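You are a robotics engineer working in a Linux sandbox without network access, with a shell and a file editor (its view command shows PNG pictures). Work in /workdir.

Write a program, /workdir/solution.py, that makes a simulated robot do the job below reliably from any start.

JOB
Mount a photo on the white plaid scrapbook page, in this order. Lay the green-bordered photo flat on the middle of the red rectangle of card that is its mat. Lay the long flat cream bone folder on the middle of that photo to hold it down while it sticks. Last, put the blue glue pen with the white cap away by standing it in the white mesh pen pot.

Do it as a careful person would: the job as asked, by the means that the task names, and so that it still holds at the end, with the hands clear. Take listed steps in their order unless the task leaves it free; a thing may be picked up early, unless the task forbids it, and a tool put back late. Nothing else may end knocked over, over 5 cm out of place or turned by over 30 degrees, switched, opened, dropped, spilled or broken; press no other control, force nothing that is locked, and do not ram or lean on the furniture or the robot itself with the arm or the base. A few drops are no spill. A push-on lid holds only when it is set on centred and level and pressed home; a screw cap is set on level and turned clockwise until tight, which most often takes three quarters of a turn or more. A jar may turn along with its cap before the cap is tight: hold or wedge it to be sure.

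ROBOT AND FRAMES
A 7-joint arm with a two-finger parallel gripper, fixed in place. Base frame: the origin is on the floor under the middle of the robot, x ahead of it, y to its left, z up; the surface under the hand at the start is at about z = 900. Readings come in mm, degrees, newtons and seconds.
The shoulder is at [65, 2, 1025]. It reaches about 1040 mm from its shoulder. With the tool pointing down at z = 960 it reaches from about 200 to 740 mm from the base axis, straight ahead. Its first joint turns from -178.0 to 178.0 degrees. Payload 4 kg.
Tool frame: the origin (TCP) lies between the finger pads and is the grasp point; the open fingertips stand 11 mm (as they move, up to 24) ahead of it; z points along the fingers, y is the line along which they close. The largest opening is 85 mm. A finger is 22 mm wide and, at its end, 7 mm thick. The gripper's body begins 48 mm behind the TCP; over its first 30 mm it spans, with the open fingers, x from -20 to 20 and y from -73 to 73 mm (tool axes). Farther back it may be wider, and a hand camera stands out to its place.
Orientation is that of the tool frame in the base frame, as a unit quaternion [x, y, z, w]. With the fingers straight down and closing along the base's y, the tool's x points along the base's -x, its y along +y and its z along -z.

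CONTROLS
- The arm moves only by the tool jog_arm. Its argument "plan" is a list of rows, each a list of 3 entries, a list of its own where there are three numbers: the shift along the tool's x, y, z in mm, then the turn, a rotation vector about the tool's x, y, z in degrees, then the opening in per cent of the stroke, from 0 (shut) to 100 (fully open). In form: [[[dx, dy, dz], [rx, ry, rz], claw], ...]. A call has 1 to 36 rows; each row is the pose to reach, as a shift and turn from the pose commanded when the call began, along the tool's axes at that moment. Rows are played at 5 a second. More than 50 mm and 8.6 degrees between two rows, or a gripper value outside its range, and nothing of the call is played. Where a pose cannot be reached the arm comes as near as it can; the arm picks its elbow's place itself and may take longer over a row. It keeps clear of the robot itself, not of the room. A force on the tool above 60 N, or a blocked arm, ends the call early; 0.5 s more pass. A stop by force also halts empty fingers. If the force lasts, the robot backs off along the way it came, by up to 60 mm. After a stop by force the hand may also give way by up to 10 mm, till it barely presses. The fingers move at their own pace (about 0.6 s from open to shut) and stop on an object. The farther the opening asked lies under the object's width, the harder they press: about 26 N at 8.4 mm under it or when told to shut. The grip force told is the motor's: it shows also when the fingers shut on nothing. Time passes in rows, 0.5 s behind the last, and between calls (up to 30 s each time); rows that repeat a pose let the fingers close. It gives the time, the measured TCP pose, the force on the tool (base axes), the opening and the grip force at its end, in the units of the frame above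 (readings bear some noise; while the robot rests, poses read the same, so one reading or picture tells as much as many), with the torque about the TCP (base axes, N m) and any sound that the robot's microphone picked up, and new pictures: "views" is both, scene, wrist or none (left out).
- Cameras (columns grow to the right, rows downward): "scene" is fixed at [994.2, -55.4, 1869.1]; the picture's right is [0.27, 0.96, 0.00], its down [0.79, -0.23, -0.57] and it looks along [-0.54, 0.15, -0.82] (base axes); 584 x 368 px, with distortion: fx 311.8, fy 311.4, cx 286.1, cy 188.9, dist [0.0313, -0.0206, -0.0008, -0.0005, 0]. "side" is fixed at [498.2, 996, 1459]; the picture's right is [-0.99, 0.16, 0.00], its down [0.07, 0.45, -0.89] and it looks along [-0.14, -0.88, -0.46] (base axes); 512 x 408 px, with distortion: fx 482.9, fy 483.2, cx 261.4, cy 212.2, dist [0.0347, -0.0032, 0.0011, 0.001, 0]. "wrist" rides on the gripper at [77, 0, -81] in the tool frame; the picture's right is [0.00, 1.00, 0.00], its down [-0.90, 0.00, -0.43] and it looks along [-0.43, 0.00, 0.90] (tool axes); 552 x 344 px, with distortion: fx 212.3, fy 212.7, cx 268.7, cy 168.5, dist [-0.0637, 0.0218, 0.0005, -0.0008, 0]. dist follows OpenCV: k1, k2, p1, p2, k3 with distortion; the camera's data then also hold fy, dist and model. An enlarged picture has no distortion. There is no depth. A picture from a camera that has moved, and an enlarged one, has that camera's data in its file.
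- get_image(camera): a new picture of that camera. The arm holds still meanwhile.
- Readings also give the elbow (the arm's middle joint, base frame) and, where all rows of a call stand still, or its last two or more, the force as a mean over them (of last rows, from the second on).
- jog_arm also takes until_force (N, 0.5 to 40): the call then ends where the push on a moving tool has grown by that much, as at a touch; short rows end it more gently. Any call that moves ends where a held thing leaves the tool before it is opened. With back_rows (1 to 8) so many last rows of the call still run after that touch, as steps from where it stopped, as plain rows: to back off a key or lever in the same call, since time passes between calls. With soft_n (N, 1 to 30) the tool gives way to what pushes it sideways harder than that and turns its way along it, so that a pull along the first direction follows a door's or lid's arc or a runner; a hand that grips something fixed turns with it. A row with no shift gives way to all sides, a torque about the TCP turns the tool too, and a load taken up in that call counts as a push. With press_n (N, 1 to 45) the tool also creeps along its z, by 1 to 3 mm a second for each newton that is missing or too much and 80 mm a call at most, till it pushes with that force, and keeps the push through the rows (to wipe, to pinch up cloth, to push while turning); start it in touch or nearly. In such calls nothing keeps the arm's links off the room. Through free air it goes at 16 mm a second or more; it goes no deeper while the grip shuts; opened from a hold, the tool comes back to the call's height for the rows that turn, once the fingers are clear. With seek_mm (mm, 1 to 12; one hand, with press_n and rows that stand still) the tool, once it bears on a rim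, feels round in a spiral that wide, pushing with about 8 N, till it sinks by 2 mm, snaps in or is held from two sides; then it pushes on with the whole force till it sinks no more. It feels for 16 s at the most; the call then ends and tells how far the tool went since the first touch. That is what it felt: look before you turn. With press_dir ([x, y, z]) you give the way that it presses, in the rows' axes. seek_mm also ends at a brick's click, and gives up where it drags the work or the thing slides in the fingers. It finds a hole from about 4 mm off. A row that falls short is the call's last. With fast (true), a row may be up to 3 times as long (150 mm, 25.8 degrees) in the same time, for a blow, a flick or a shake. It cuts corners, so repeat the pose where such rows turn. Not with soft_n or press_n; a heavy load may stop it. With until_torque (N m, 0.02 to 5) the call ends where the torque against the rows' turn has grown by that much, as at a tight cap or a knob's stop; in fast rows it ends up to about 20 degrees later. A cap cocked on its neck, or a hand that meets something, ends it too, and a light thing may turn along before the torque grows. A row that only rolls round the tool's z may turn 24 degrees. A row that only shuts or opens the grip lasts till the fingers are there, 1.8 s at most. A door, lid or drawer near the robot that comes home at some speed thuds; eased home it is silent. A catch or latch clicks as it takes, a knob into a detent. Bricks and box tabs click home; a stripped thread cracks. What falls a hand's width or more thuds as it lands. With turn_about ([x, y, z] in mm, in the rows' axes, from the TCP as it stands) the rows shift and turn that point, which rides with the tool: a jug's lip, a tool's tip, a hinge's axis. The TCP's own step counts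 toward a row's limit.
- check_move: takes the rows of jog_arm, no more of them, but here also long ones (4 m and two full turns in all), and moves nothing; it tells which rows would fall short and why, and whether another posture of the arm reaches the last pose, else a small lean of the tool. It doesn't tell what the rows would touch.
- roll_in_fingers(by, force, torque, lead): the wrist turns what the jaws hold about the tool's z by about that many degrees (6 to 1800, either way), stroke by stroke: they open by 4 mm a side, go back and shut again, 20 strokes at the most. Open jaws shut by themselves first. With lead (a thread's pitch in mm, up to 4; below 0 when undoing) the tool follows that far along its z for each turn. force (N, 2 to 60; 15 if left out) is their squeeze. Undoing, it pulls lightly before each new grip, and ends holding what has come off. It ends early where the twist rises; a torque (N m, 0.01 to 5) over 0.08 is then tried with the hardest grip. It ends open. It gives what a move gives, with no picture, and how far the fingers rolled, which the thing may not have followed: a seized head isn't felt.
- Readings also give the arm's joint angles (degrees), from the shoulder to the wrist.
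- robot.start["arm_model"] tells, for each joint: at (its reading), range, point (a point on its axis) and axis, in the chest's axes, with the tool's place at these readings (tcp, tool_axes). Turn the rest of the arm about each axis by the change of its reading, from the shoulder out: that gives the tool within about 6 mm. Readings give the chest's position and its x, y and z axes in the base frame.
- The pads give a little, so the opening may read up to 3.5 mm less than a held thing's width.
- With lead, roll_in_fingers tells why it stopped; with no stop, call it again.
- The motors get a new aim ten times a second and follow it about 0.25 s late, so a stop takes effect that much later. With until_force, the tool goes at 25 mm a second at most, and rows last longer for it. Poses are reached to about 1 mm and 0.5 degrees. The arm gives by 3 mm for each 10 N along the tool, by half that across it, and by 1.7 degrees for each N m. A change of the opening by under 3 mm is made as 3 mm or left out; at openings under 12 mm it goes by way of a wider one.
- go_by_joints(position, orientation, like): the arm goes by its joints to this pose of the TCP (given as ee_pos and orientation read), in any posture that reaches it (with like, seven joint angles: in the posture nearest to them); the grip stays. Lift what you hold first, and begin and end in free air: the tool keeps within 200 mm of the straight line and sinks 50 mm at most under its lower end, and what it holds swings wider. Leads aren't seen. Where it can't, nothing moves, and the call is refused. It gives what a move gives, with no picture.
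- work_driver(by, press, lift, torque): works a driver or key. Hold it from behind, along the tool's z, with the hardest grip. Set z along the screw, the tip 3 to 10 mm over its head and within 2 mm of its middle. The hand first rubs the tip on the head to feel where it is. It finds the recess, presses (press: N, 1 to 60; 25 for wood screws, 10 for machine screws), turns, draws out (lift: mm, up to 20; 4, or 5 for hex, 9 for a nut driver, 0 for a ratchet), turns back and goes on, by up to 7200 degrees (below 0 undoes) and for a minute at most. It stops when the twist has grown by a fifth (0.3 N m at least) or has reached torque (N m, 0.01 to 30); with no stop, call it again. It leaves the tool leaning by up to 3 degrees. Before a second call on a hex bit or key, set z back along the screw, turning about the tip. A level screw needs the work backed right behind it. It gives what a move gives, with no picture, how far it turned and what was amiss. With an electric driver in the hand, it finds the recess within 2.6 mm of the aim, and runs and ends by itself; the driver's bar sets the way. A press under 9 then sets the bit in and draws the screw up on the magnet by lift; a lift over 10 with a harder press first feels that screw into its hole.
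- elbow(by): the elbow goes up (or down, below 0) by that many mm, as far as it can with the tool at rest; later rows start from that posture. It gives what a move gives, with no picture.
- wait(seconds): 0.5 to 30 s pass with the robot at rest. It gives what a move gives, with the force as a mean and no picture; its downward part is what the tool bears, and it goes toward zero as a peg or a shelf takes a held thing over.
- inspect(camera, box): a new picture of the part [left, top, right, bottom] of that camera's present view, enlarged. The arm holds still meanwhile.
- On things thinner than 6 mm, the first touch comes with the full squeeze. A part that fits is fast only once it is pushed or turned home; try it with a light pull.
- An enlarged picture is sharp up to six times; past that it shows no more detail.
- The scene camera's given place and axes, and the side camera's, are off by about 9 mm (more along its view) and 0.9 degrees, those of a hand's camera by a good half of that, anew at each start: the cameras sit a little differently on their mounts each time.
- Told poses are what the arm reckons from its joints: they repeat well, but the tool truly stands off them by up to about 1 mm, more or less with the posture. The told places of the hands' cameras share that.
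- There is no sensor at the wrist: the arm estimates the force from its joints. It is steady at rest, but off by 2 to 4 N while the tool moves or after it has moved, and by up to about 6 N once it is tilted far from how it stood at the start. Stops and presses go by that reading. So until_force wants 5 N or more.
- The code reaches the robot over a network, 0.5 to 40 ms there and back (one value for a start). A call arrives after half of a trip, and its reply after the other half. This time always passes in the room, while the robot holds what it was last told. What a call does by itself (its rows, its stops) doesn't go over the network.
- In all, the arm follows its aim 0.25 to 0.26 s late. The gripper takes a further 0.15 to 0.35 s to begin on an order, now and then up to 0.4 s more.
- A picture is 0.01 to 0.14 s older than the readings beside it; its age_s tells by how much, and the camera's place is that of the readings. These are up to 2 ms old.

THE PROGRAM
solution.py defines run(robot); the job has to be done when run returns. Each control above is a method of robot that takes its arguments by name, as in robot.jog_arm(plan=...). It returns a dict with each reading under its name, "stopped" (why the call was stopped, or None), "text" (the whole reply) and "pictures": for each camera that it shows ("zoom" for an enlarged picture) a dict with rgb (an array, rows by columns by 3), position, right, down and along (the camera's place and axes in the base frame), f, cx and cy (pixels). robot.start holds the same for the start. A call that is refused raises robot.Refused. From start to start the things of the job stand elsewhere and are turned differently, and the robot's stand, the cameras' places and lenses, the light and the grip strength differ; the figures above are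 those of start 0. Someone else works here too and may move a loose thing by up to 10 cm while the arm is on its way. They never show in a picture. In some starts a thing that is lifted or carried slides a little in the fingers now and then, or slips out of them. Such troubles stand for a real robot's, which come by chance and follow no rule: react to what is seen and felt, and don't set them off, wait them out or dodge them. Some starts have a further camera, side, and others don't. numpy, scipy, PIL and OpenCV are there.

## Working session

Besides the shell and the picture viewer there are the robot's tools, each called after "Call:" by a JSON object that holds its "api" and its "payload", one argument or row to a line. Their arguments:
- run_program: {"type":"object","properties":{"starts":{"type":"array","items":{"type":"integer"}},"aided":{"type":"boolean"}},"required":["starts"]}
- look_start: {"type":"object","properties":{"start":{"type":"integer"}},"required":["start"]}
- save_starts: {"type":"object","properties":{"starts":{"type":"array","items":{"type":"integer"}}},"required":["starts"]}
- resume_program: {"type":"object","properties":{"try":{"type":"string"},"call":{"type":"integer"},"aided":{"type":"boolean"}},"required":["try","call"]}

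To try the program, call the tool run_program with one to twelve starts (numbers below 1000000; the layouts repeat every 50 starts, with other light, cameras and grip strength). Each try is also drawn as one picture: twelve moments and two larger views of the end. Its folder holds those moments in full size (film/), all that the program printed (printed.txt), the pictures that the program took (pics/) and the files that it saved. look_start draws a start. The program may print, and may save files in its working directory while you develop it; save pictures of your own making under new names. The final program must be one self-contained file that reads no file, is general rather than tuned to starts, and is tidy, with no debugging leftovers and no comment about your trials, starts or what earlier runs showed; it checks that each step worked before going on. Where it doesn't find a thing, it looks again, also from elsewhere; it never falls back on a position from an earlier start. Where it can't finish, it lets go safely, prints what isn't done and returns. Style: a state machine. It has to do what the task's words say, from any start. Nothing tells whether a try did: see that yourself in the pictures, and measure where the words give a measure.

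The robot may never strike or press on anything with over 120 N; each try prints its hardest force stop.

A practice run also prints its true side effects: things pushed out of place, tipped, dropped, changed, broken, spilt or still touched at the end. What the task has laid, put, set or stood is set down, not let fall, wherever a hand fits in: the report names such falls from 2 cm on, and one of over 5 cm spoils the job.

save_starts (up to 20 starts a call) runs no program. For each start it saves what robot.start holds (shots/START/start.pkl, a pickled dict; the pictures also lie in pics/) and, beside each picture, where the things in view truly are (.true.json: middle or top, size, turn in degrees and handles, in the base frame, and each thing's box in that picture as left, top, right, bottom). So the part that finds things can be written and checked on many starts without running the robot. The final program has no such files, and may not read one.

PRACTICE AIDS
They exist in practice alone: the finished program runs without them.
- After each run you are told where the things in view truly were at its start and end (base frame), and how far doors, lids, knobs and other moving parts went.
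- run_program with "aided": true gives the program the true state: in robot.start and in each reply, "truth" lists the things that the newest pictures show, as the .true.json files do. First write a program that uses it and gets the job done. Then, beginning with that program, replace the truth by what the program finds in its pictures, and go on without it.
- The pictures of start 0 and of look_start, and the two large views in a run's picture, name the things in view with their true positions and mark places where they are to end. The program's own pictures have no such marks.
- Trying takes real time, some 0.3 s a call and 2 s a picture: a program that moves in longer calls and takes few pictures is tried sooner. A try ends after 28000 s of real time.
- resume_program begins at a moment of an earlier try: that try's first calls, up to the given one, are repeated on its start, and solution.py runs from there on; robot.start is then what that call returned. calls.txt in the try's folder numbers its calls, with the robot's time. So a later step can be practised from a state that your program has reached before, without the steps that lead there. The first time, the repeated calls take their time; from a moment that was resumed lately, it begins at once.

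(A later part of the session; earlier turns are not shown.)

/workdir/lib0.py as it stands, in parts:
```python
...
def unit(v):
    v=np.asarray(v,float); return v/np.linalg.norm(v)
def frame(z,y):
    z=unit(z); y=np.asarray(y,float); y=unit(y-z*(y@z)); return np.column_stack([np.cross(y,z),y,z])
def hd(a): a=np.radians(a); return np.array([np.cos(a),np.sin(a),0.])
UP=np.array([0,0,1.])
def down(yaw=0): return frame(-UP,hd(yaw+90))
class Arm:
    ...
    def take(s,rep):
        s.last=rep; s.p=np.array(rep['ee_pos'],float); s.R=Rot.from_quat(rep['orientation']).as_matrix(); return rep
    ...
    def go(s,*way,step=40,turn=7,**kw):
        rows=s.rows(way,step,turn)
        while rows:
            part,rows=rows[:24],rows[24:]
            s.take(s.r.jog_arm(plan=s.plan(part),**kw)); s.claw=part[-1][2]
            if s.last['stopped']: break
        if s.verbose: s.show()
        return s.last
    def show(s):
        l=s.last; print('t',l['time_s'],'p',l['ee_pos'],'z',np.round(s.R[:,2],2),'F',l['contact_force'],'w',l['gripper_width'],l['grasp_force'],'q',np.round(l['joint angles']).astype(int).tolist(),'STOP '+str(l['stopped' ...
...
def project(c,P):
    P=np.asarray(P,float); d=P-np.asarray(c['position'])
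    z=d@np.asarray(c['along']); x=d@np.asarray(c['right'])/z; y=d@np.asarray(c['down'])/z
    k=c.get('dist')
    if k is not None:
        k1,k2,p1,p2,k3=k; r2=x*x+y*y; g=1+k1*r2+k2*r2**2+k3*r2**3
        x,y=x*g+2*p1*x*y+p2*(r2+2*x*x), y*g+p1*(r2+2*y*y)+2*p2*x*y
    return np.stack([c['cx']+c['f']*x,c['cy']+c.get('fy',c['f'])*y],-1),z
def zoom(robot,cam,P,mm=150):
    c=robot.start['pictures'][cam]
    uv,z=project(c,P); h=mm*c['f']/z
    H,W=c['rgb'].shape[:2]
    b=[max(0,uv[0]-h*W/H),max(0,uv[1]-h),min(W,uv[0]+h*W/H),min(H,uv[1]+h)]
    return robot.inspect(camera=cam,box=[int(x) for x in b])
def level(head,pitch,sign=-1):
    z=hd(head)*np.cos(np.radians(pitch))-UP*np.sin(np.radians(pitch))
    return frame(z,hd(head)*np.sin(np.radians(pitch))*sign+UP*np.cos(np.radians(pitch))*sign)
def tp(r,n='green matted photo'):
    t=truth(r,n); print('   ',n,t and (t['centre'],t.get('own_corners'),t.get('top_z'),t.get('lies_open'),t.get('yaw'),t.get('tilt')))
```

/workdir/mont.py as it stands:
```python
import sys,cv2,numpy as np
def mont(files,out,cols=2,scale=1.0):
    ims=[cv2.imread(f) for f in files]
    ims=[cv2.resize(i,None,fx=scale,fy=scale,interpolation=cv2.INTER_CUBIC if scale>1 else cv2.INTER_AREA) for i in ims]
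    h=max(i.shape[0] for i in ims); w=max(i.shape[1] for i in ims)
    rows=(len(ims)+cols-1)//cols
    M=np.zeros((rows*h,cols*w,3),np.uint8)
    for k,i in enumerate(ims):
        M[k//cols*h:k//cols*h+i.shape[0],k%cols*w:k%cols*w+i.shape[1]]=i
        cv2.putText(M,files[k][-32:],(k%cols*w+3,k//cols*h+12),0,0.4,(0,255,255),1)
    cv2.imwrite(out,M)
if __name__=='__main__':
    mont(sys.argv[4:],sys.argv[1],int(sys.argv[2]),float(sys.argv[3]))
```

Call:
{"api": "run_program", "payload": {
  "starts": [0],
  "aided": true
}}

```text
start 0: the program ran to its end; ended at 25 s after 18 calls; force stops 0; side effects: green photo is still touched; picture: runs/004_start0/film.png
truly, at the start (base frame, mm): green matted photo middle [370.0, 80.0, 900.0], its own corners [[321.0, 147.0, 900.0], [330.0, 7.0, 900.0], [419.0, 13.0, 900.0], [410.0, 153.0, 900.0]], 100% lying open; red matted photo middle [735.0, 95.0, 903.0], its own corners [[692.0, 24.0, 903.0], [817.0, 86.0, 903.0], [778.0, 166.0, 903.0], [652.0, 104.0, 903.0]], 100% lying open; bone folder middle [398.0, 404.0, 903.0], turned -169.0 degrees; glue pen middle [732.0, -197.0, 909.0], turned -84.0 degrees; pen pot middle [255.0, 302.0, 949.0], turned 65.0 degrees; round paper ornament middle [608.0, -40.0, 905.0], turned 0.0 degrees; bow tail middle [584.0, -120.0, 906.0]; paper bell middle [599.0, -123.0, 905.0], turned 0.0 degrees; striped paper ornament middle [620.0, -82.0, 905.0], turned 1.0 degrees; bow tail middle [625.0, -102.0, 904.0]; adhesive roll middle [361.0, -259.0, 910.0], turned 0.0 degrees; tape gun cover middle [335.0, -288.0, 934.0], turned to -0.0 degrees (shut 0.0, open 120.0); plaid scrapbook page middle [700.0, 0.0, 903.0], its own corners [[547.0, -152.0, 903.0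], [852.0, -153.0, 903.0], [852.0, 152.0, 903.0], [548.0, 152.0, 903.0]], 100% lying open; tape gun middle [341.0, -322.0, 915.0], turned 0.0 degrees
truly, at the end (base frame, mm): green matted photo middle [240.0, -94.0, 973.0], its own corners [[278.0, -21.0, 961.0], [158.0, -89.0, 981.0], [202.0, -167.0, 981.0], [322.0, -98.0, 961.0]], 100% lying open; red matted photo middle [735.0, 95.0, 903.0], its own corners [[692.0, 24.0, 903.0], [817.0, 86.0, 903.0], [778.0, 166.0, 903.0], [652.0, 104.0, 903.0]], 100% lying open; bone folder middle [398.0, 404.0, 903.0], turned -169.0 degrees; glue pen middle [732.0, -197.0, 909.0], turned -84.0 degrees; pen pot middle [255.0, 302.0, 949.0], turned 65.0 degrees; tape gun middle [341.0, -322.0, 915.0], turned 0.0 degrees; tape gun cover middle [335.0, -288.0, 934.0], turned to -0.0 degrees (shut 0.0, open 120.0); adhesive roll middle [361.0, -259.0, 910.0], turned 0.0 degrees; tape gun trigger middle [280.0, -373.0, 917.0], slid to -0.0 (shut 0.0, open 6.0); bow tail middle [584.0, -120.0, 906.0]; paper bell middle [599.0, -123.0, 905.0], turned 0.0 degrees; chipboard tag middle [522.0, -380.0, 901.0], turned -91.0 degrees
truly, parts that move: tape gun cover turns from 0 (shut) to 120 (open) degrees: -0 at the start, -0 to -0 on the way, -0 at the end; tape gun trigger slides from 0 (shut) to 6 (open) mm: -0 at the start, -0 to -0 on the way, -0 at the end; left cupboard door turns from 0 (shut) to 108 (open) degrees: 0 at the start, 0 to 0 on the way, 0 at the end
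t 5.2 p [367.6, 105.3, 1049.3] z [ 0. -0. -1.] F [0.0, -0.2, -0.4] w 34.6 0.1 q [83, 4, 70, 104, -4, 74, -9] 
t 6.3 p [368.0, 104.9, 932.1] z [-0.  0. -1.] F [-0.4, -0.1, -0.7] w 34.6 0.2 q [70, 17, 64, 119, -19, 55, 9] 
t 7.8 p [368.6, 105.2, 924.3] z [ 0.  0. -1.] F [0.1, -1.0, 0.5] w 35.0 0.3 q [69, 18, 63, 120, -20, 53, 10] STOP stopped in row 5: the force on the tool changed by as much as was asked; the commanded pose now lies on the row's line, as far along as the tool got
t 12.8 p [261.3, -82.0, 924.1] z [-0.  0. -1.] F [2.2, 1.9, 6.6] w 34.6 0.4 q [86, 9, 120, 136, -11, 49, -18] 
t 13.9 p [259.6, -81.8, 1042.4] z [-0. -0. -1.] F [0.4, -0.5, -1.0] w 33.8 0.1 q [93, 22, 141, 119, -14, 79, -7] 
    green matted photo ([241.0, -94.0, 900.0], [[280.0, -20.0, 900.0], [158.0, -90.0, 900.0], [202.0, -167.0, 900.0], [324.0, -98.0, 900.0]], 900.0, 1.0, None, None)
15
every row is in reach
t 15.5 p [204.0, -114.9, 1100.0] z [ 0.44  0.25 -0.87] F [1.5, 0.2, 0.6] w 33.8 0.1 q [79, 17, 176, 118, -25, 98, 38] 
t 17.2 p [134.2, -154.3, 1019.6] z [ 0.81  0.47 -0.34] F [3.8, -0.9, 1.5] w 33.8 0.0 q [44, -28, 164, 124, -23, 94, 70] 
t 18.3 p [135.2, -155.2, 940.3] z [0.87 0.5  0.  ] F [4.7, -0.4, 1.1] w 33.8 0.1 q [34, -62, 152, 122, -17, 82, 67] 
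t 19.2 p [134.8, -155.1, 899.6] z [ 0.87  0.5  -0.01] F [4.6, 0.3, 2.1] w 33.8 0.0 q [33, -69, 151, 120, -13, 77, 65] 
t 21.4 p [169.3, -135.3, 900.9] z [ 0.87  0.5  -0.  ] F [3.3, 0.1, 0.3] w 33.8 0.0 q [35, -70, 151, 126, -14, 70, 67] 
    green matted photo ([241.0, -94.0, 900.0], [[280.0, -20.0, 900.0], [158.0, -90.0, 900.0], [202.0, -167.0, 900.0], [324.0, -98.0, 900.0]], 900.0, 1.0, None, None)
t 23.2 p [169.3, -135.4, 900.9] z [ 0.87  0.5  -0.  ] F [3.1, 0.1, 0.3] w 1.1 25.7 q [35, -70, 151, 126, -14, 70, 67] 
    green matted photo ([241.0, -94.0, 900.0], [[280.0, -20.0, 900.0], [158.0, -90.0, 901.0], [202.0, -167.0, 901.0], [324.0, -98.0, 900.0]], 901.0, 1.0, None, None)
t 25.3 p [169.0, -135.7, 980.9] z [ 0.87  0.5  -0.  ] F [4.3, 0.8, 0.6] w 1.1 25.7 q [32, -58, 145, 130, -20, 77, 64] 
    green matted photo ([240.0, -94.0, 972.0], [[278.0, -21.0, 959.0], [158.0, -90.0, 981.0], [202.0, -167.0, 981.0], [322.0, -99.0, 959.0]], 981.0, 1.0, None, None)
```

```bash
cd /workdir; ls runs/004_start0/pics | grep png | tr '\n' ' '; python3 mont.py v/a.png 3 0.9 runs/004_start0/pics/*zoom*.png $(ls runs/004_start0/pics/*wrist.png | tail -4)
```

```text
000_scene.png 000_side.png 000_wrist.png 007_wrist.png 014_zoom.png 015_zoom.png 016_wrist.png 017_wrist.png 018_zoom.png 019_scene.png 019_wrist.png 020_zoom.png 021_zoom.png 
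```

View /workdir/v/a.png

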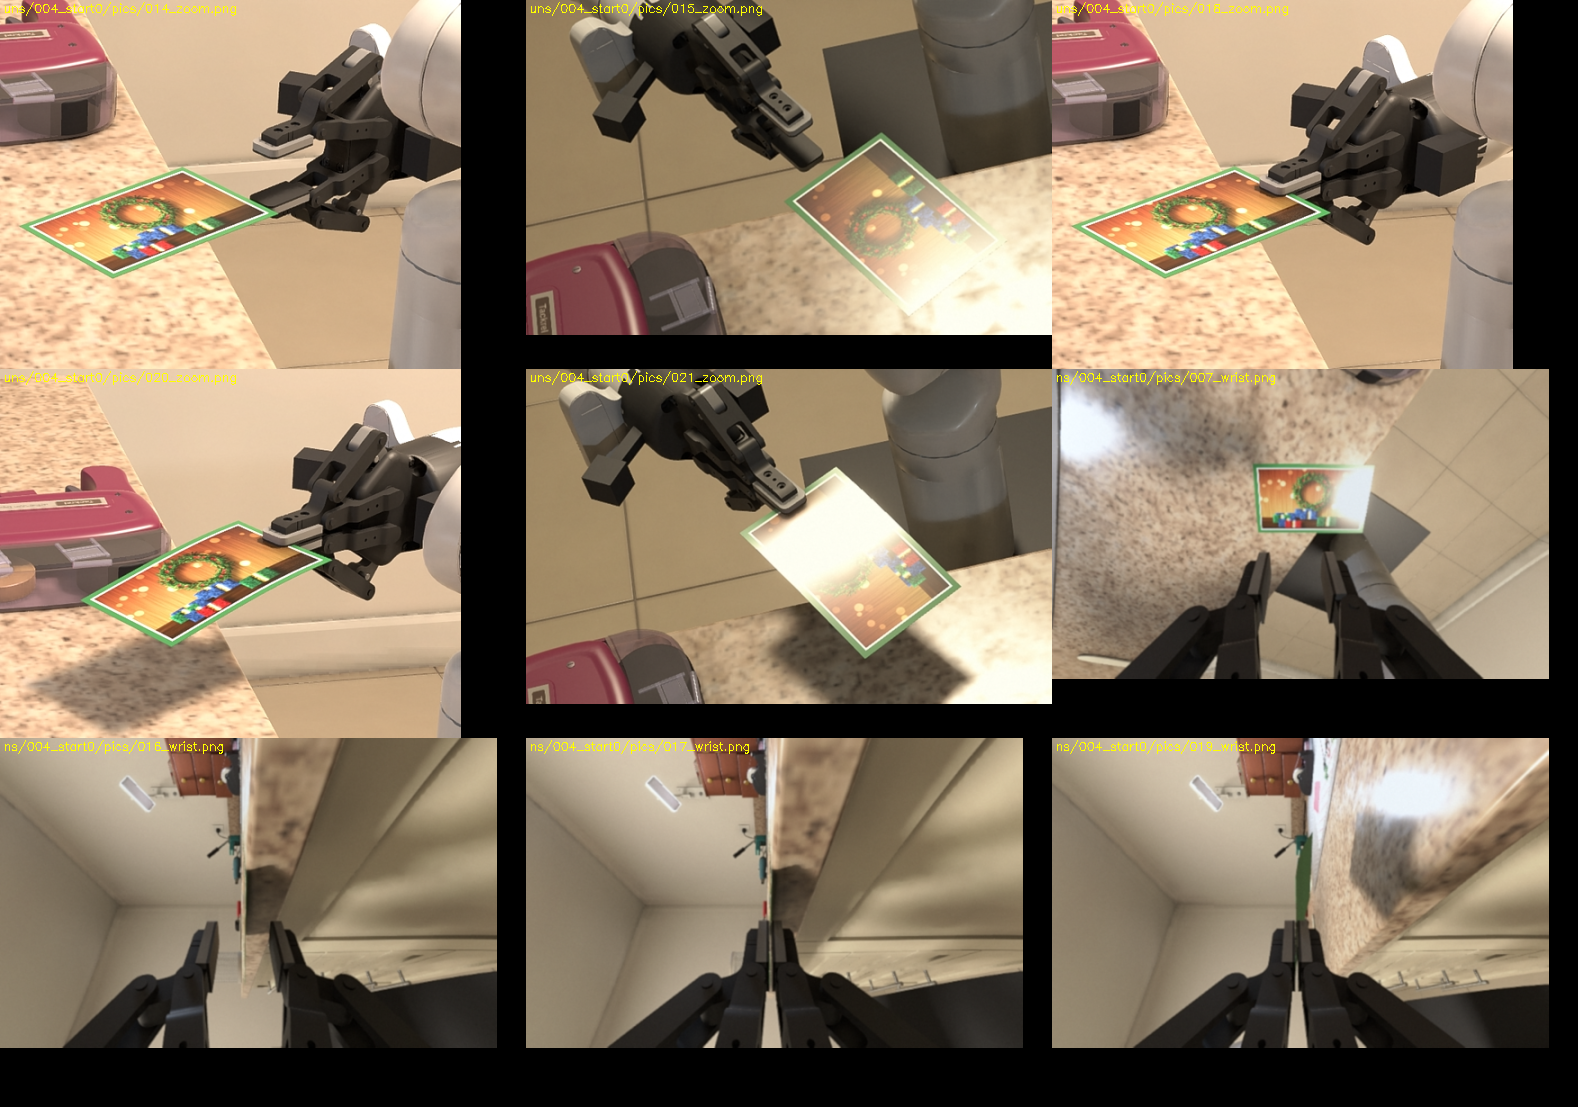

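```bash
cd /workdir; cat runs/004_start0/calls.txt | tail -6 | tr '\n' ';'; cat > e.py <<'E'
def run(robot):
    a=Arm(robot); a.claw=0
    print(a.last.keys(), list(a.last['pictures']))
    C=np.array([735,95,903.]); h=26.3; u=hd(h); p=33
    def tcp(tip,p): R=level(h,p); return tip-24.5*R[:,2],R
    cam=lambda P,mm: None
    far=C+70*u
    a.go((a.p+[0,0,50],a.R))
    a.go((np.array([400,-100,1030]),level(h,25)))
    r=a.go(tcp(far-100*u+[0,0,110],p),views='wrist'); tp(r)
    r=a.go(tcp(far-96*u+[0,0,84],p),step=10,views='both'); tp(r)
    for hh,d in[(70,104),(50,114),(30,120),(16,122.5)]:
        r=a.go(tcp(far-d*u+[0,0,hh],p),step=5,views='both'); tp(r); tp(r,'red matted photo')
    robot.get_image(camera='side')
    r=a.go((a.p,a.R,15),(a.p,a.R,15),views='both'); tp(r)
    robot.get_image(camera='side')
    r=a.go((a.p-35*u,a.R,15),step=4,views='both'); tp(r)
    a.go((a.p+[0,0,80],a.R,40))
    r=a.go((C+[-30,0,130],down(h-90+0),40),views='both'); tp(r); tp(r,'red matted photo')
E
cat lib0.py e.py > solution.py
```

```text
13 21.4 s jog_arm;14 23.2 s jog_arm;15 23.2 s inspect;16 25.3 s jog_arm;17 25.4 s inspect;18 25.4 s inspect;
```

Call:
{"api": "resume_program", "payload": {
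  "try": "runs/004_start0",
  "call": 16,
  "aided": true
}}

```text
start 0: the program crashed; ended at 46 s after 15 calls; force stops 0; side effects: none; picture: runs/005_start0/film.png
truly, at the start (base frame, mm): green matted photo middle [370.0, 80.0, 900.0], its own corners [[321.0, 147.0, 900.0], [330.0, 7.0, 900.0], [419.0, 13.0, 900.0], [410.0, 153.0, 900.0]], 100% lying open; red matted photo middle [735.0, 95.0, 903.0], its own corners [[692.0, 24.0, 903.0], [817.0, 86.0, 903.0], [778.0, 166.0, 903.0], [652.0, 104.0, 903.0]], 100% lying open; bone folder middle [398.0, 404.0, 903.0], turned -169.0 degrees; glue pen middle [732.0, -197.0, 909.0], turned -84.0 degrees; pen pot middle [255.0, 302.0, 949.0], turned 65.0 degrees; round paper ornament middle [608.0, -40.0, 905.0], turned 0.0 degrees; bow tail middle [584.0, -120.0, 906.0]; paper bell middle [599.0, -123.0, 905.0], turned 0.0 degrees; striped paper ornament middle [620.0, -82.0, 905.0], turned 1.0 degrees; bow tail middle [625.0, -102.0, 904.0]; adhesive roll middle [361.0, -259.0, 910.0], turned 0.0 degrees; tape gun cover middle [335.0, -288.0, 934.0], turned to -0.0 degrees (shut 0.0, open 120.0); plaid scrapbook page middle [700.0, 0.0, 903.0], its own corners [[547.0, -152.0, 903.0], [852.0, -153.0, 903.0], [852.0, 152.0, 903.0], [548.0, 152.0, 903.0]], 100% lying open; tape gun middle [341.0, -322.0, 915.0], turned 0.0 degrees
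truly, at the end (base frame, mm): green matted photo middle [739.0, 99.0, 904.0], its own corners [[783.0, 170.0, 904.0], [657.0, 108.0, 904.0], [696.0, 28.0, 904.0], [822.0, 90.0, 904.0]], 100% lying open; red matted photo middle [735.0, 95.0, 903.0], its own corners [[692.0, 24.0, 903.0], [817.0, 86.0, 903.0], [778.0, 166.0, 903.0], [652.0, 104.0, 903.0]], 100% lying open; bone folder middle [398.0, 404.0, 903.0], turned -169.0 degrees; glue pen middle [732.0, -197.0, 909.0], turned -84.0 degrees; pen pot middle [255.0, 302.0, 949.0], turned 65.0 degrees; plaid scrapbook page middle [700.0, 0.0, 903.0], its own corners [[547.0, -152.0, 903.0], [852.0, -153.0, 903.0], [852.0, 152.0, 903.0], [548.0, 152.0, 903.0]], 100% lying open; bow loop middle [651.0, -33.0, 904.0]; round paper ornament middle [608.0, -40.0, 905.0], turned 0.0 degrees; cutting mat middle [773.0, 30.0, 901.0], turned 0.0 degrees; striped paper ornament middle [620.0, -82.0, 905.0], turned 1.0 degrees; hanging twine middle [751.0, -49.0, 904.0]; hanging twine middle [755.0, -84.0, 904.0]; paper bell middle [599.0, -123.0, 905.0], turned 0.0 degrees; hanging twine middle [740.0, -127.0, 904.0]; tape strip middle [921.0, 76.0, 967.0], its own corners [[914.0, 34.0, 957.0], [933.0, 35.0, 957.0], [928.0, 119.0, 978.0], [909.0, 118.0, 978.0]], 100% lying open; clear tape roll middle [919.0, 114.0, 951.0], turned 3.0 degrees
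truly, parts that move: tape gun cover turns from 0 (shut) to 120 (open) degrees: -0 at the start, -0 to -0 on the way, -0 at the end; tape gun trigger slides from 0 (shut) to 6 (open) mm: -0 at the start, -0 to -0 on the way, -0 at the end
atted photo ([735.0, 95.0, 903.0], [[692.0, 24.0, 903.0], [817.0, 86.0, 903.0], [778.0, 166.0, 903.0], [652.0, 104.0, 903.0]], 903.0, 1.0, None, None)
t 38.3 p [671.6, 63.1, 947.1] z [ 0.75  0.37 -0.55] F [1.7, 0.4, 1.3] w 1.5 26.2 q [147, -35, 150, 118, -132, 23, 78] 
    green matted photo ([739.0, 98.0, 917.0], [[781.0, 168.0, 903.0], [660.0, 110.0, 939.0], [700.0, 30.0, 940.0], [820.0, 88.0, 903.0]], 941.0, 1.0, None, None)
    red matted photo ([735.0, 95.0, 903.0], [[692.0, 24.0, 903.0], [817.0, 86.0, 903.0], [778.0, 166.0, 903.0], [652.0, 104.0, 903.0]], 903.0, 1.0, None, None)
t 39.5 p [669.5, 62.4, 932.3] z [ 0.75  0.37 -0.54] F [2.5, 1.6, 0.0] w 1.5 25.8 q [148, -37, 151, 119, -135, 25, 83] 
    green matted photo ([739.0, 98.0, 909.0], [[781.0, 169.0, 904.0], [658.0, 109.0, 924.0], [698.0, 29.0, 925.0], [820.0, 89.0, 904.0]], 926.0, 1.0, None, None)
    red matted photo ([735.0, 95.0, 903.0], [[692.0, 24.0, 903.0], [817.0, 86.0, 903.0], [778.0, 166.0, 903.0], [652.0, 104.0, 903.0]], 903.0, 1.0, None, None)
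t 40.9 p [669.6, 62.6, 933.1] z [ 0.75  0.37 -0.54] F [2.9, 1.4, 0.0] w 12.5 0.1 q [148, -36, 151, 119, -135, 25, 82] 
    green matted photo ([740.0, 99.0, 911.0], [[783.0, 170.0, 903.0], [658.0, 109.0, 921.0], [697.0, 29.0, 921.0], [822.0, 90.0, 903.0]], 921.0, 1.0, None, None)
t 43.2 p [638.3, 47.1, 932.6] z [ 0.75  0.37 -0.54] F [2.5, 0.5, 0.7] w 12.5 0.1 q [144, -35, 150, 124, -134, 28, 83] 
    green matted photo ([739.0, 99.0, 904.0], [[783.0, 170.0, 904.0], [657.0, 108.0, 904.0], [696.0, 28.0, 904.0], [822.0, 90.0, 904.0]], 904.0, 1.0, None, None)
t 44.2 p [637.9, 46.9, 1013.3] z [ 0.75  0.37 -0.54] F [2.8, -0.6, 1.9] w 34.6 0.1 q [128, -28, 129, 120, -116, 13, 62] 
Traceback (most recent call last):
  File "solution.py", line 78, in run
    r=a.go((C+[-30,0,130],down(h-90+0),40),views='both'); tp(r); tp(r,'red matted photo')
  File "solution.py", line 32, in go
    s.take(s.r.jog_arm(plan=s.plan(part),**kw)); s.claw=part[-1][2]
           ~~~~~~~~~~~^^^^^^^^^^^^^^^^^^^^^^^^
Refused: row 1 steps farther than a row can; nothing moved
```

```bash
cd /workdir; tail -4 runs/005_start0/calls.txt; head -12 runs/005_start0/printed.txt | cut -c1-220; ls runs/005_start0/pics | grep png | tr '\n' ' '; python3 mont.py v/a.png 3 0.9 $(ls runs/005_start0/pics/*side.png | tail -2) $(ls runs/005_start0/film/* | tail -1)  $(ls runs/005_start0/pics/*wrist.png | sed -n '2p;7p;9p')
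```

```text
27 40.9 s get_image
28 43.2 s jog_arm
29 44.2 s jog_arm
30 45.9 s jog_arm
dict_keys(['stopped', 'text', 'time_s', 'ee_pos', 'orientation', 'contact_force', 'ft_torque', 'gripper_width', 'grasp_force', 'joint angles', 'elbow', "joints allow a turn about the tool's z of", 'chest position', 'ches
t 26.5 p [168.7, -135.8, 1030.7] z [ 0.87  0.5  -0.  ] F [3.2, 0.3, 0.3] w 1.1 25.3 q [30, -49, 141, 130, -24, 84, 61] 
t 28.2 p [399.9, -100.4, 1031.4] z [ 0.81  0.4  -0.42] F [2.2, 0.7, 1.7] w 1.1 26.1 q [60, -20, 122, 140, -67, 55, 53] 
t 31.3 p [690.8, 71.7, 1026.9] z [ 0.76  0.37 -0.54] F [2.5, 0.2, 2.3] w 1.5 25.4 q [136, -32, 130, 111, -118, 6, 62] 
    green matted photo ([749.0, 102.0, 978.0], [[778.0, 165.0, 932.0], [681.0, 119.0, 1021.0], [719.0, 39.0, 1022.0], [817.0, 85.0, 933.0]], 1022.0, 0.85, None, None)
t 33.1 p [692.6, 74.8, 999.5] z [ 0.75  0.37 -0.55] F [3.2, 0.7, 2.1] w 1.5 25.9 q [142, -32, 138, 112, -121, 11, 64] 
    green matted photo ([751.0, 106.0, 950.0], [[779.0, 169.0, 905.0], [682.0, 122.0, 994.0], [721.0, 42.0, 994.0], [818.0, 89.0, 905.0]], 994.0, 0.84, None, None)
t 34.5 p [686.3, 70.9, 986.2] z [ 0.75  0.37 -0.54] F [3.8, 0.4, 1.5] w 1.5 25.9 q [145, -32, 144, 114, -125, 16, 68] 
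    green matted photo ([748.0, 103.0, 941.0], [[781.0, 169.0, 903.0], [676.0, 118.0, 980.0], [715.0, 38.0, 980.0], [820.0, 89.0, 903.0]], 980.0, 0.91, None, None)
    red matted photo ([735.0, 95.0, 903.0], [[692.0, 24.0, 903.0], [817.0, 86.0, 903.0], [778.0, 166.0, 903.0], [652.0, 104.0, 903.0]], 903.0, 1.0, None, None)
t 36.0 p [676.7, 66.7, 965.9] z [ 0.75  0.37 -0.55] F [2.6, 1.4, 1.1] w 1.5 25.8 q [147, -33, 148, 116, -127, 20, 72] 
    green matted photo ([742.0, 101.0, 929.0], [[781.0, 169.0, 903.0], [666.0, 113.0, 959.0], [705.0, 33.0, 960.0], [820.0, 89.0, 903.0]], 960.0, 0.99, None, None)
020_scene.png 020_wrist.png 023_wrist.png 025_scene.png 025_wrist.png 026_scene.png 026_wrist.png 027_scene.png 027_wrist.png 028_scene.png 028_wrist.png 029_scene.png 029_wrist.png 030_side.png 031_scene.png 031_wrist.png 032_side.png 033_scene.png 033_wrist.png 035_scene.png 035_wrist.png 
```

View /workdir/v/a.png

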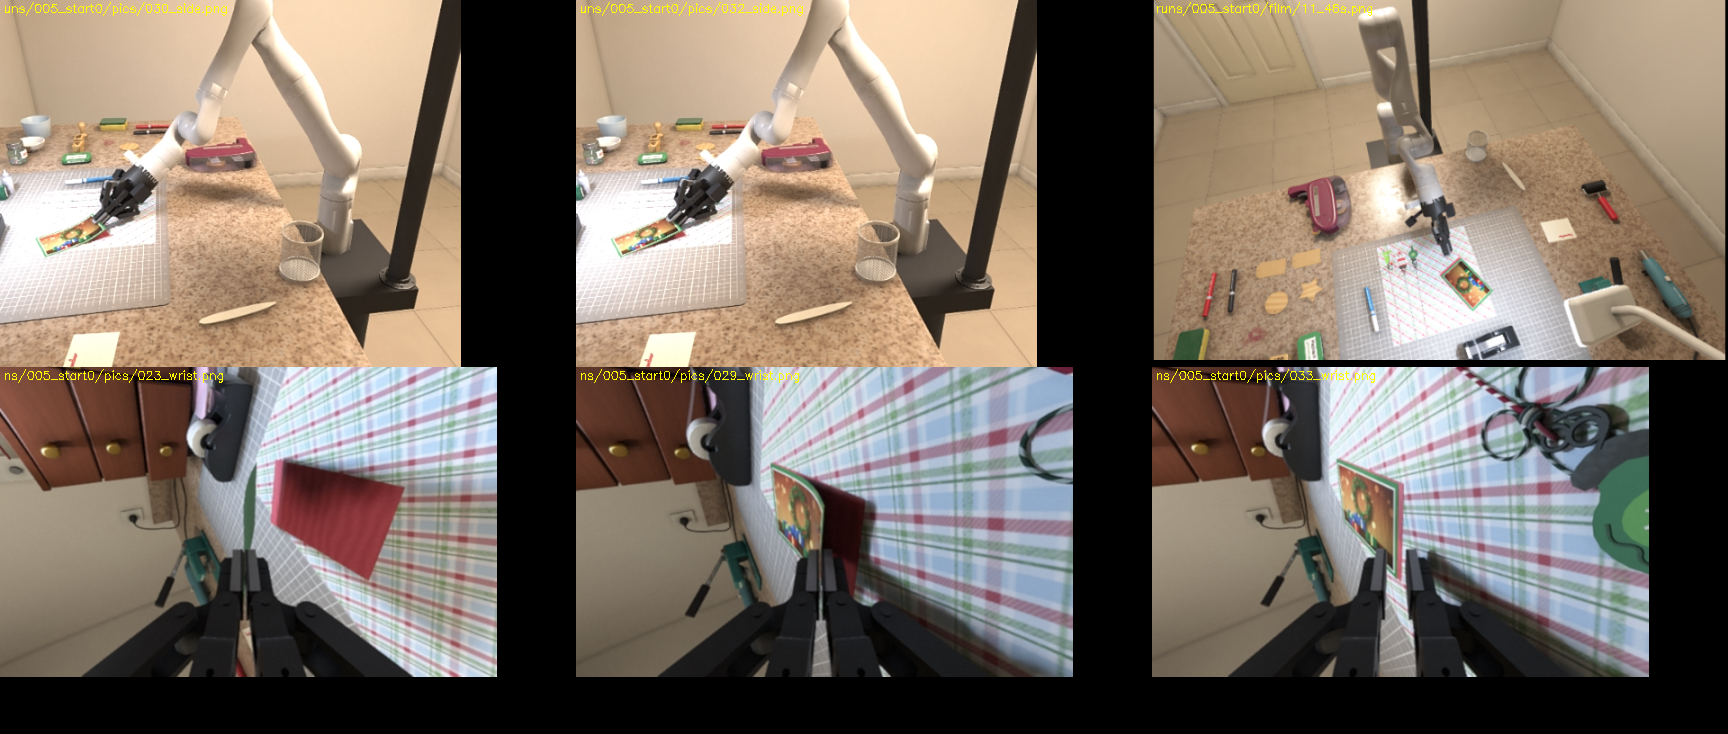

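```bash
cd /workdir; cat >> lib0.py <<'E'
class Kin:
    def __init__(s,start):
        m=start['arm_model']; s.at=np.array(m['at']); s.rng=np.array(m['range']); s.ax=np.array([unit(a) for a in m['axis']])
        o=np.array(start['chest position']); s.pt=np.array(m['point'])+o; s.tcp=np.array(m['tcp'])+o; s.R=np.array(m['tool_axes']).T
    def fk(s,q):
        R=np.eye(3);t=np.zeros(3);P=[];A=[]
        for i in range(7):
            p=R@s.pt[i]+t; a=R@s.ax[i]; P.append(p);A.append(a)
            Q=cv2.Rodrigues(a*np.radians(q[i]-s.at[i]))[0]
            R=Q@R; t=Q@(t-p)+p
        return R@s.tcp+t,R@s.R,np.array(P),np.array(A)
    def ik(s,p,R,q0,free=(0,1,3,4,5,6)):
        q=np.array(q0,float); free=list(free)
        for _ in range(60):
            c,S,P,A=s.fk(q)
            e=np.r_[(p-c)/300,Rot.from_matrix(R@S.T).as_rotvec()]
            if np.linalg.norm(e)<1e-3: return q
            J=np.vstack([np.cross(A,c-P).T/300,A.T])[:,free]
            dq=np.degrees(J.T@np.linalg.solve(J@J.T+1e-4*np.eye(6),e)); q[free]+=dq*min(1,25/np.abs(dq).max())
            q=(q+180)%360-180
    def natural(s,p,R):
        w=p-310*R[:,2]; az=np.degrees(np.arctan2(w[1],w[0]-60)); best=None
        for j5,j6 in((0,60),(0,-40),(80,50),(-80,50)):
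            q=s.ik(p,R,[az,20,0,100,j5,j6,0])
            if q is None: continue
            m=np.minimum(q-s.rng[:,0],s.rng[:,1]-q).min()
            if m>0 and (best is None or abs(q[4])<abs(best[4])): best=q
        return best
def swing(a,k,p,R):
    q=k.natural(np.asarray(p,float),R); print('like',None if q is None else np.round(q))
    a.take(a.r.go_by_joints(position=list(map(float,p)),orientation=Rot.from_matrix(R).as_quat().tolist(),like=q.tolist())); a.show()
def lean(head,tilt,flip=1):
    z=hd(head)*np.sin(np.radians(tilt))-UP*np.cos(np.radians(tilt))
    return frame(z,hd(head+90)*flip)
E
cat > e.py <<'E'
def run(robot):
    a=Arm(robot); k=Kin(robot.start); a.claw=40
    C=np.array([735,95,903.]); h=26.3; u=hd(h)
    def wz(P,mm):
        c=a.r.get_image(camera='wrist')['pictures']['wrist']; uv,z=project(c,P); hh=mm*c['f']/z
        a.r.inspect(camera='wrist',box=[int(max(0,uv[0]-hh*1.6)),int(max(0,uv[1]-hh)),int(min(552,uv[0]+hh*1.6)),int(min(344,uv[1]+hh))])
    swing(a,k,C+[-40,-20,130],lean(h,10,-1)); print(a.last['text'])
    wz(C,80)
    P=C+[4,4,0]-20*u
    R=lean(h,10,-1)
    a.go((P-R[:,2]*24.5+[0,0,10],R,50))
    a.go((a.p-[0,0,15],R,50),step=3,until_force=5)
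    r=a.go((a.p+[-4,-4,0],R,50),step=2,press_n=4,press_dir=(R.T@-UP).tolist())
    r=a.go((a.p+[0,0,60],R,50),views='wrist'); tp(r); tp(r,'red matted photo'); tp(r,'plaid scrapbook page')
    a.go((a.p-[0,0,52],R,50))
    a.go((a.p-[0,0,15],R,50),step=3,until_force=5)
    r=a.go((a.p+[-30,-100,0],R,50),step=5,press_n=4,press_dir=(R.T@-UP).tolist(),views='wrist'); tp(r); tp(r,'red matted photo'); tp(r,'plaid scrapbook page')
    r=a.go((a.p+[30,100,0],R,50),step=5,press_n=4,press_dir=(R.T@-UP).tolist(),views='wrist'); tp(r); tp(r,'red matted photo'); tp(r,'plaid scrapbook page')
    r=a.go((a.p+[0,0,120],R,50),views='wrist'); tp(r); tp(r,'red matted photo'); tp(r,'plaid scrapbook page')
    P=np.array([732,-197,909.])
    swing(a,k,P+[-50,0,120],lean(6,20,-1)); wz(P,70)
    P=np.array([398,404,903.])
    swing(a,k,P+[0,0,160],lean(11,0,-1)); wz(P,80); wz([255,302,950],80)
E
cat lib0.py e.py > solution.py
```

```text
(no output)
```

Call:
{"api": "resume_program", "payload": {
  "try": "runs/005_start0",
  "call": 29,
  "aided": true
}}

```text
start 0: the program ran to its end; ended at 77 s after 20 calls; force stops 0; side effects: none; picture: runs/006_start0/film.png
truly, at the start (base frame, mm): green matted photo middle [370.0, 80.0, 900.0], its own corners [[321.0, 147.0, 900.0], [330.0, 7.0, 900.0], [419.0, 13.0, 900.0], [410.0, 153.0, 900.0]], 100% lying open; red matted photo middle [735.0, 95.0, 903.0], its own corners [[692.0, 24.0, 903.0], [817.0, 86.0, 903.0], [778.0, 166.0, 903.0], [652.0, 104.0, 903.0]], 100% lying open; bone folder middle [398.0, 404.0, 903.0], turned -169.0 degrees; glue pen middle [732.0, -197.0, 909.0], turned -84.0 degrees; pen pot middle [255.0, 302.0, 949.0], turned 65.0 degrees; round paper ornament middle [608.0,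 -40.0, 905.0], turned 0.0 degrees; bow tail middle [584.0, -120.0, 906.0]; paper bell middle [599.0, -123.0, 905.0], turned 0.0 degrees; striped paper ornament middle [620.0, -82.0, 905.0], turned 1.0 degrees; bow tail middle [625.0, -102.0, 904.0]; adhesive roll middle [361.0, -259.0, 910.0], turned 0.0 degrees; tape gun cover middle [335.0, -288.0, 934.0], turned to -0.0 degrees (shut 0.0, open 120.0); plaid scrapbook page middle [700.0, 0.0, 903.0], its own corners [[547.0, -152.0, 903.0], [852.0, -153.0, 903.0], [852.0, 152.0, 903.0], [548.0, 152.0, 903.0]], 100% lying open; tape gun middle [341.0, -322.0, 915.0], turned 0.0 degrees
truly, at the end (base frame, mm): green matted photo middle [735.0, 94.0, 904.0], its own corners [[777.0, 166.0, 904.0], [652.0, 103.0, 904.0], [692.0, 23.0, 904.0], [817.0, 86.0, 904.0]], 100% lying open; red matted photo middle [730.0, 90.0, 903.0], its own corners [[687.0, 19.0, 903.0], [813.0, 82.0, 903.0], [773.0, 162.0, 903.0], [647.0, 99.0, 903.0]], 100% lying open; bone folder middle [398.0, 404.0, 903.0], turned -169.0 degrees; glue pen middle [729.0, -253.0, 909.0], turned 91.0 degrees; pen pot middle [255.0, 302.0, 949.0], turned 65.0 degrees; journaling card middle [650.0, 460.0, 900.0], its own corners [[617.0, 513.0, 900.0], [608.0, 413.0, 900.0], [684.0, 407.0, 900.0], [692.0, 506.0, 900.0]], 100% lying open; rubber roller middle [530.0, 660.0, 916.0], turned to 0.0 degrees (shut 0.0, open 360.0); brayer roller middle [601.0, 659.0, 910.0], turned -90.0 degrees
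truly, parts that move: tape gun cover turns from 0 (shut) to 120 (open) degrees: -0 at the start, -0 to -0 on the way, -0 at the end; tape gun trigger slides from 0 (shut) to 6 (open) mm: -0 at the start, -0 to -0 on the way, -0 at the end; rubber roller turns from 0 (shut) to 360 (open) degrees: 0 at the start, 0 to 0 on the way, 0 at the end

t 58.3 p [713.9, 84.1, 933.3] z [ 0.16  0.08 -0.98] F [1.6, -0.7, 0.7] w 42.6 0.0 q [5, 46, -1, 58, -3, 66, 22] 
t 59.6 p [713.4, 84.2, 928.6] z [ 0.15  0.08 -0.99] F [0.5, -1.0, 1.3] w 42.6 0.4 q [5, 46, -1, 58, -3, 66, 22] STOP stopped in row 4: the force on the tool changed by as much as was asked; the commanded pose now lies on the row's line, as far along as the tool got
t 64.4 p [683.3, -14.6, 928.1] z [ 0.16  0.08 -0.98] F [1.3, 0.8, 3.3] w 42.9 1.3 q [-5, 42, -2, 68, -4, 62, 32] 
    green matted photo ([705.0, -1.0, 904.0], [[746.0, 71.0, 904.0], [623.0, 5.0, 904.0], [664.0, -73.0, 904.0], [788.0, -8.0, 904.0]], 904.0, 1.0, None, None)
    red matted photo ([701.0, -5.0, 903.0], [[660.0, -78.0, 903.0], [783.0, -11.0, 903.0], [741.0, 67.0, 903.0], [618.0, 1.0, 903.0]], 903.0, 1.0, None, None)
    plaid scrapbook page ([669.0, -101.0, 903.0], [[522.0, -259.0, 903.0], [827.0, -248.0, 903.0], [816.0, 56.0, 903.0], [512.0, 46.0, 903.0]], 903.0, 1.0, None, None)
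t 69.1 p [713.3, 82.7, 928.2] z [ 0.16  0.07 -0.99] F [1.4, -2.5, 4.7] w 42.9 0.4 q [5, 46, -1, 59, -3, 66, 21] 
    green matted photo ([735.0, 94.0, 904.0], [[778.0, 165.0, 904.0], [652.0, 103.0, 904.0], [692.0, 23.0, 904.0], [817.0, 86.0, 904.0]], 904.0, 1.0, None, None)
    red matted photo ([730.0, 90.0, 903.0], [[688.0, 19.0, 903.0], [813.0, 82.0, 903.0], [773.0, 161.0, 903.0], [648.0, 99.0, 903.0]], 903.0, 1.0, None, None)
    plaid scrapbook page ([696.0, -5.0, 903.0], [[544.0, -158.0, 903.0], [849.0, -156.0, 903.0], [847.0, 148.0, 903.0], [543.0, 147.0, 903.0]], 903.0, 1.0, None, None)
t 70.3 p [713.0, 84.2, 1044.1] z [ 0.15  0.07 -0.99] F [-0.1, 0.7, -0.7] w 42.6 0.1 q [5, 45, -1, 41, -3, 85, 20] 
    green matted photo ([735.0, 94.0, 904.0], [[777.0, 166.0, 904.0], [652.0, 103.0, 904.0], [692.0, 23.0, 904.0], [817.0, 86.0, 904.0]], 904.0, 1.0, None, None)
    red matted photo ([730.0, 90.0, 903.0], [[687.0, 19.0, 903.0], [813.0, 82.0, 903.0], [773.0, 162.0, 903.0], [647.0, 99.0, 903.0]], 903.0, 1.0, None, None)
    plaid scrapbook page ([696.0, -5.0, 903.0], [[544.0, -158.0, 903.0], [849.0, -156.0, 903.0], [847.0, 149.0, 903.0], [542.0, 147.0, 903.0]], 903.0, 1.0, None, None)
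like [-22.  36.   0.  63. -10.  64.  31.]
t 72.3 p [682.3, -197.3, 1028.9] z [ 0.34  0.03 -0.94] F [1.0, -0.2, -0.4] w 42.6 0.1 q [-22, 36, 0, 63, -10, 64, 31] 
like [ 50.  30.   0.  62.   0.  87. -39.]
t 76.7 p [397.7, 404.0, 1063.3] z [ 0.  0. -1.] F [0.0, -1.2, 0.2] w 42.6 0.1 q [50, 30, -1, 63, 0, 87, -39]
```

```bash
cd /workdir; head -22 runs/006_start0/printed.txt | cut -c1-200 | grep -v chest; python3 mont.py v/a.png 2 1 runs/006_start0/pics/*zoom.png
```

```text
like [ 5. 41.  0. 50. -4. 80. 22.]
t 52.2 p [695.0, 74.9, 1033.1] z [ 0.16  0.07 -0.98] F [2.2, 0.1, 0.4] w 34.6 0.2 q [5, 41, 0, 50, -3, 79, 22] 
time_s: 52.2
ee_pos: [695.0, 74.9, 1033.1]
orientation: [0.97, 0.227, 0.086, -0.018]
contact_force: [2.2, 0.1, 0.4]
ft_torque: [-0.13, 0.4, 0.11]
gripper_width: 34.6
grasp_force: 0.2
joint angles: [4.8, 40.7, -0.3, 50.4, -3.3, 79.4, 21.7]
elbow: [333.9, 18.1, 1343.8]
t 53.6 p [716.8, 88.6, 936.9] z [ 0.15  0.08 -0.99] F [1.0, -0.2, 0.0] w 42.6 0.1 q [6, 47, 0, 56, -3, 68, 21] 
t 55.3 p [717.6, 88.1, 928.6] z [ 0.16  0.08 -0.98] F [1.6, 0.6, 0.2] w 42.6 0.2 q [6, 47, 0, 57, -3, 66, 21] STOP stopped in row 5: the force on the tool changed by as much as was asked; the commande
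t 56.4 p [713.7, 85.6, 928.3] z [ 0.16  0.08 -0.98] F [1.8, 1.3, 4.3] w 42.6 0.4 q [5, 47, -1, 58, -3, 66, 22] 
t 57.4 p [712.9, 83.9, 985.3] z [ 0.15  0.08 -0.99] F [0.8, -1.2, -0.8] w 42.6 0.1 q [5, 45, -1, 51, -3, 75, 21] 
    green matted photo ([735.0, 96.0, 904.0], [[778.0, 167.0, 904.0], [653.0, 105.0, 904.0], [692.0, 25.0, 904.0], [818.0, 87.0, 904.0]], 904.0, 1.0, None, None)
    red matted photo ([730.0, 92.0, 903.0], [[688.0, 21.0, 903.0], [813.0, 83.0, 903.0], [773.0, 163.0, 903.0], [648.0, 100.0, 903.0]], 903.0, 1.0, None, None)
    plaid scrapbook page ([696.0, -3.0, 903.0], [[544.0, -156.0, 903.0], [849.0, -155.0, 903.0], [848.0, 150.0, 903.0], [543.0, 149.0, 903.0]], 903.0, 1.0, None, None)
t 58.3 p [713.9, 84.1, 933.3] z [ 0.16  0.08 -0.98] F [1.6, -0.7, 0.7] w 42.6 0.0 q [5, 46, -1, 58, -3, 66, 22] 
t 59.6 p [713.4, 84.2, 928.6] z [ 0.15  0.08 -0.99] F [0.5, -1.0, 1.3] w 42.6 0.4 q [5, 46, -1, 58, -3, 66, 22] STOP stopped in row 4: the force on the tool changed by as much as was asked; the comman
```

View /workdir/v/a.png

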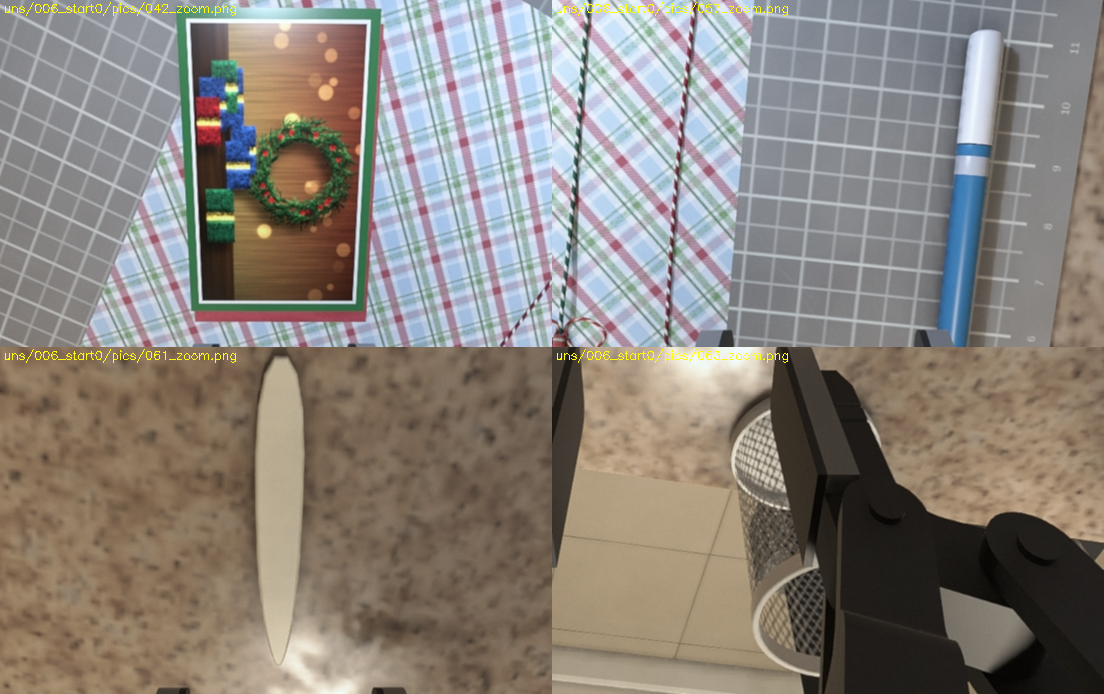

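```bash
cd /workdir; cat > e.py <<'E'
def run(robot):
    a=Arm(robot); k=Kin(robot.start); a.claw=40
    C=np.array([739,99,904.]); h=26.3; u=hd(h)
    P=np.array([398,404,900.]); R=lean(11,10,-1)
    a.go((a.p+[0,0,60],a.R,50))
    swing(a,k,P+[-20,0,160],R)
    a.go((P-24*R[:,2]+[0,0,14],R,50))
    a.go((a.p-[0,0,20],R,50),step=3,until_force=5)
    a.go((a.p+[0,0,1.5],R,50),(a.p+[0,0,1.5],R,0),(a.p+[0,0,1.5],R,0),(a.p+[0,0,1.5],R,0))
    z0=a.p[2]
    r=a.go((a.p+[0,0,40],R,0),step=10,views='wrist'); tp(r,'bone folder')
    R=lean(h,10,-1)
    r=a.go((C-24*R[:,2]+[0,0,40],R,0),views='wrist'); tp(r,'bone folder')
    r=a.go((np.r_[a.p[:2],z0+10],R,0),step=10)
    r=a.go((np.r_[a.p[:2],z0],R,0),step=2,until_force=5,views='wrist'); tp(r,'bone folder')
    a.go((a.p+[0,0,.5],R,40),(a.p+[0,0,.5],R,40))
    r=a.go((a.p+[0,0,110],R,40),step=20,views='wrist'); tp(r,'bone folder'); tp(r);tp(r,'red matted photo')
    P=np.array([732,-197,909.]); u=hd(6); R=lean(6,45,-1); G=P-48*u
    swing(a,k,G+[-50,0,120],R)
    a.go((G-16*R[:,2]+[0,0,15],R,40))
    a.go((a.p-[0,0,20],R,40),step=3,until_force=5)
    robot.get_image(camera='side')
    a.go((a.p+[0,0,1.5],R,40),(a.p+[0,0,1.5],R,0),(a.p+[0,0,1.5],R,0),(a.p+[0,0,1.5],R,0))
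    r=a.go((a.p+[0,0,140],R,0),step=15,views='wrist'); tp(r,'glue pen')
    pot=np.array([255,302,900.]); R=lean(100,45,1)
    swing(a,k,pot+[0,0,240]-16*R[:,2],R)
    r=robot.get_image(camera='wrist'); tp(r,'glue pen')
    zoom(robot,'side',pot+[0,0,150],150)
    r=a.go((a.p-[0,0,100],R,0),step=15,views='wrist'); tp(r,'glue pen')
    r=a.go((a.p-[0,0,40],R,0),step=3,until_force=5,views='wrist'); tp(r,'glue pen')
    zoom(robot,'side',pot+[0,0,80],120)
    r=a.go((a.p,R,40),(a.p,R,40),views='wrist'); tp(r,'glue pen')
    r=a.go((a.p-60*R[:,2],R,40),step=15,views='wrist'); tp(r,'glue pen')
    zoom(robot,'side',pot+[0,0,80],120)
E
cat lib0.py e.py > solution.py
```

```text
(no output)
```

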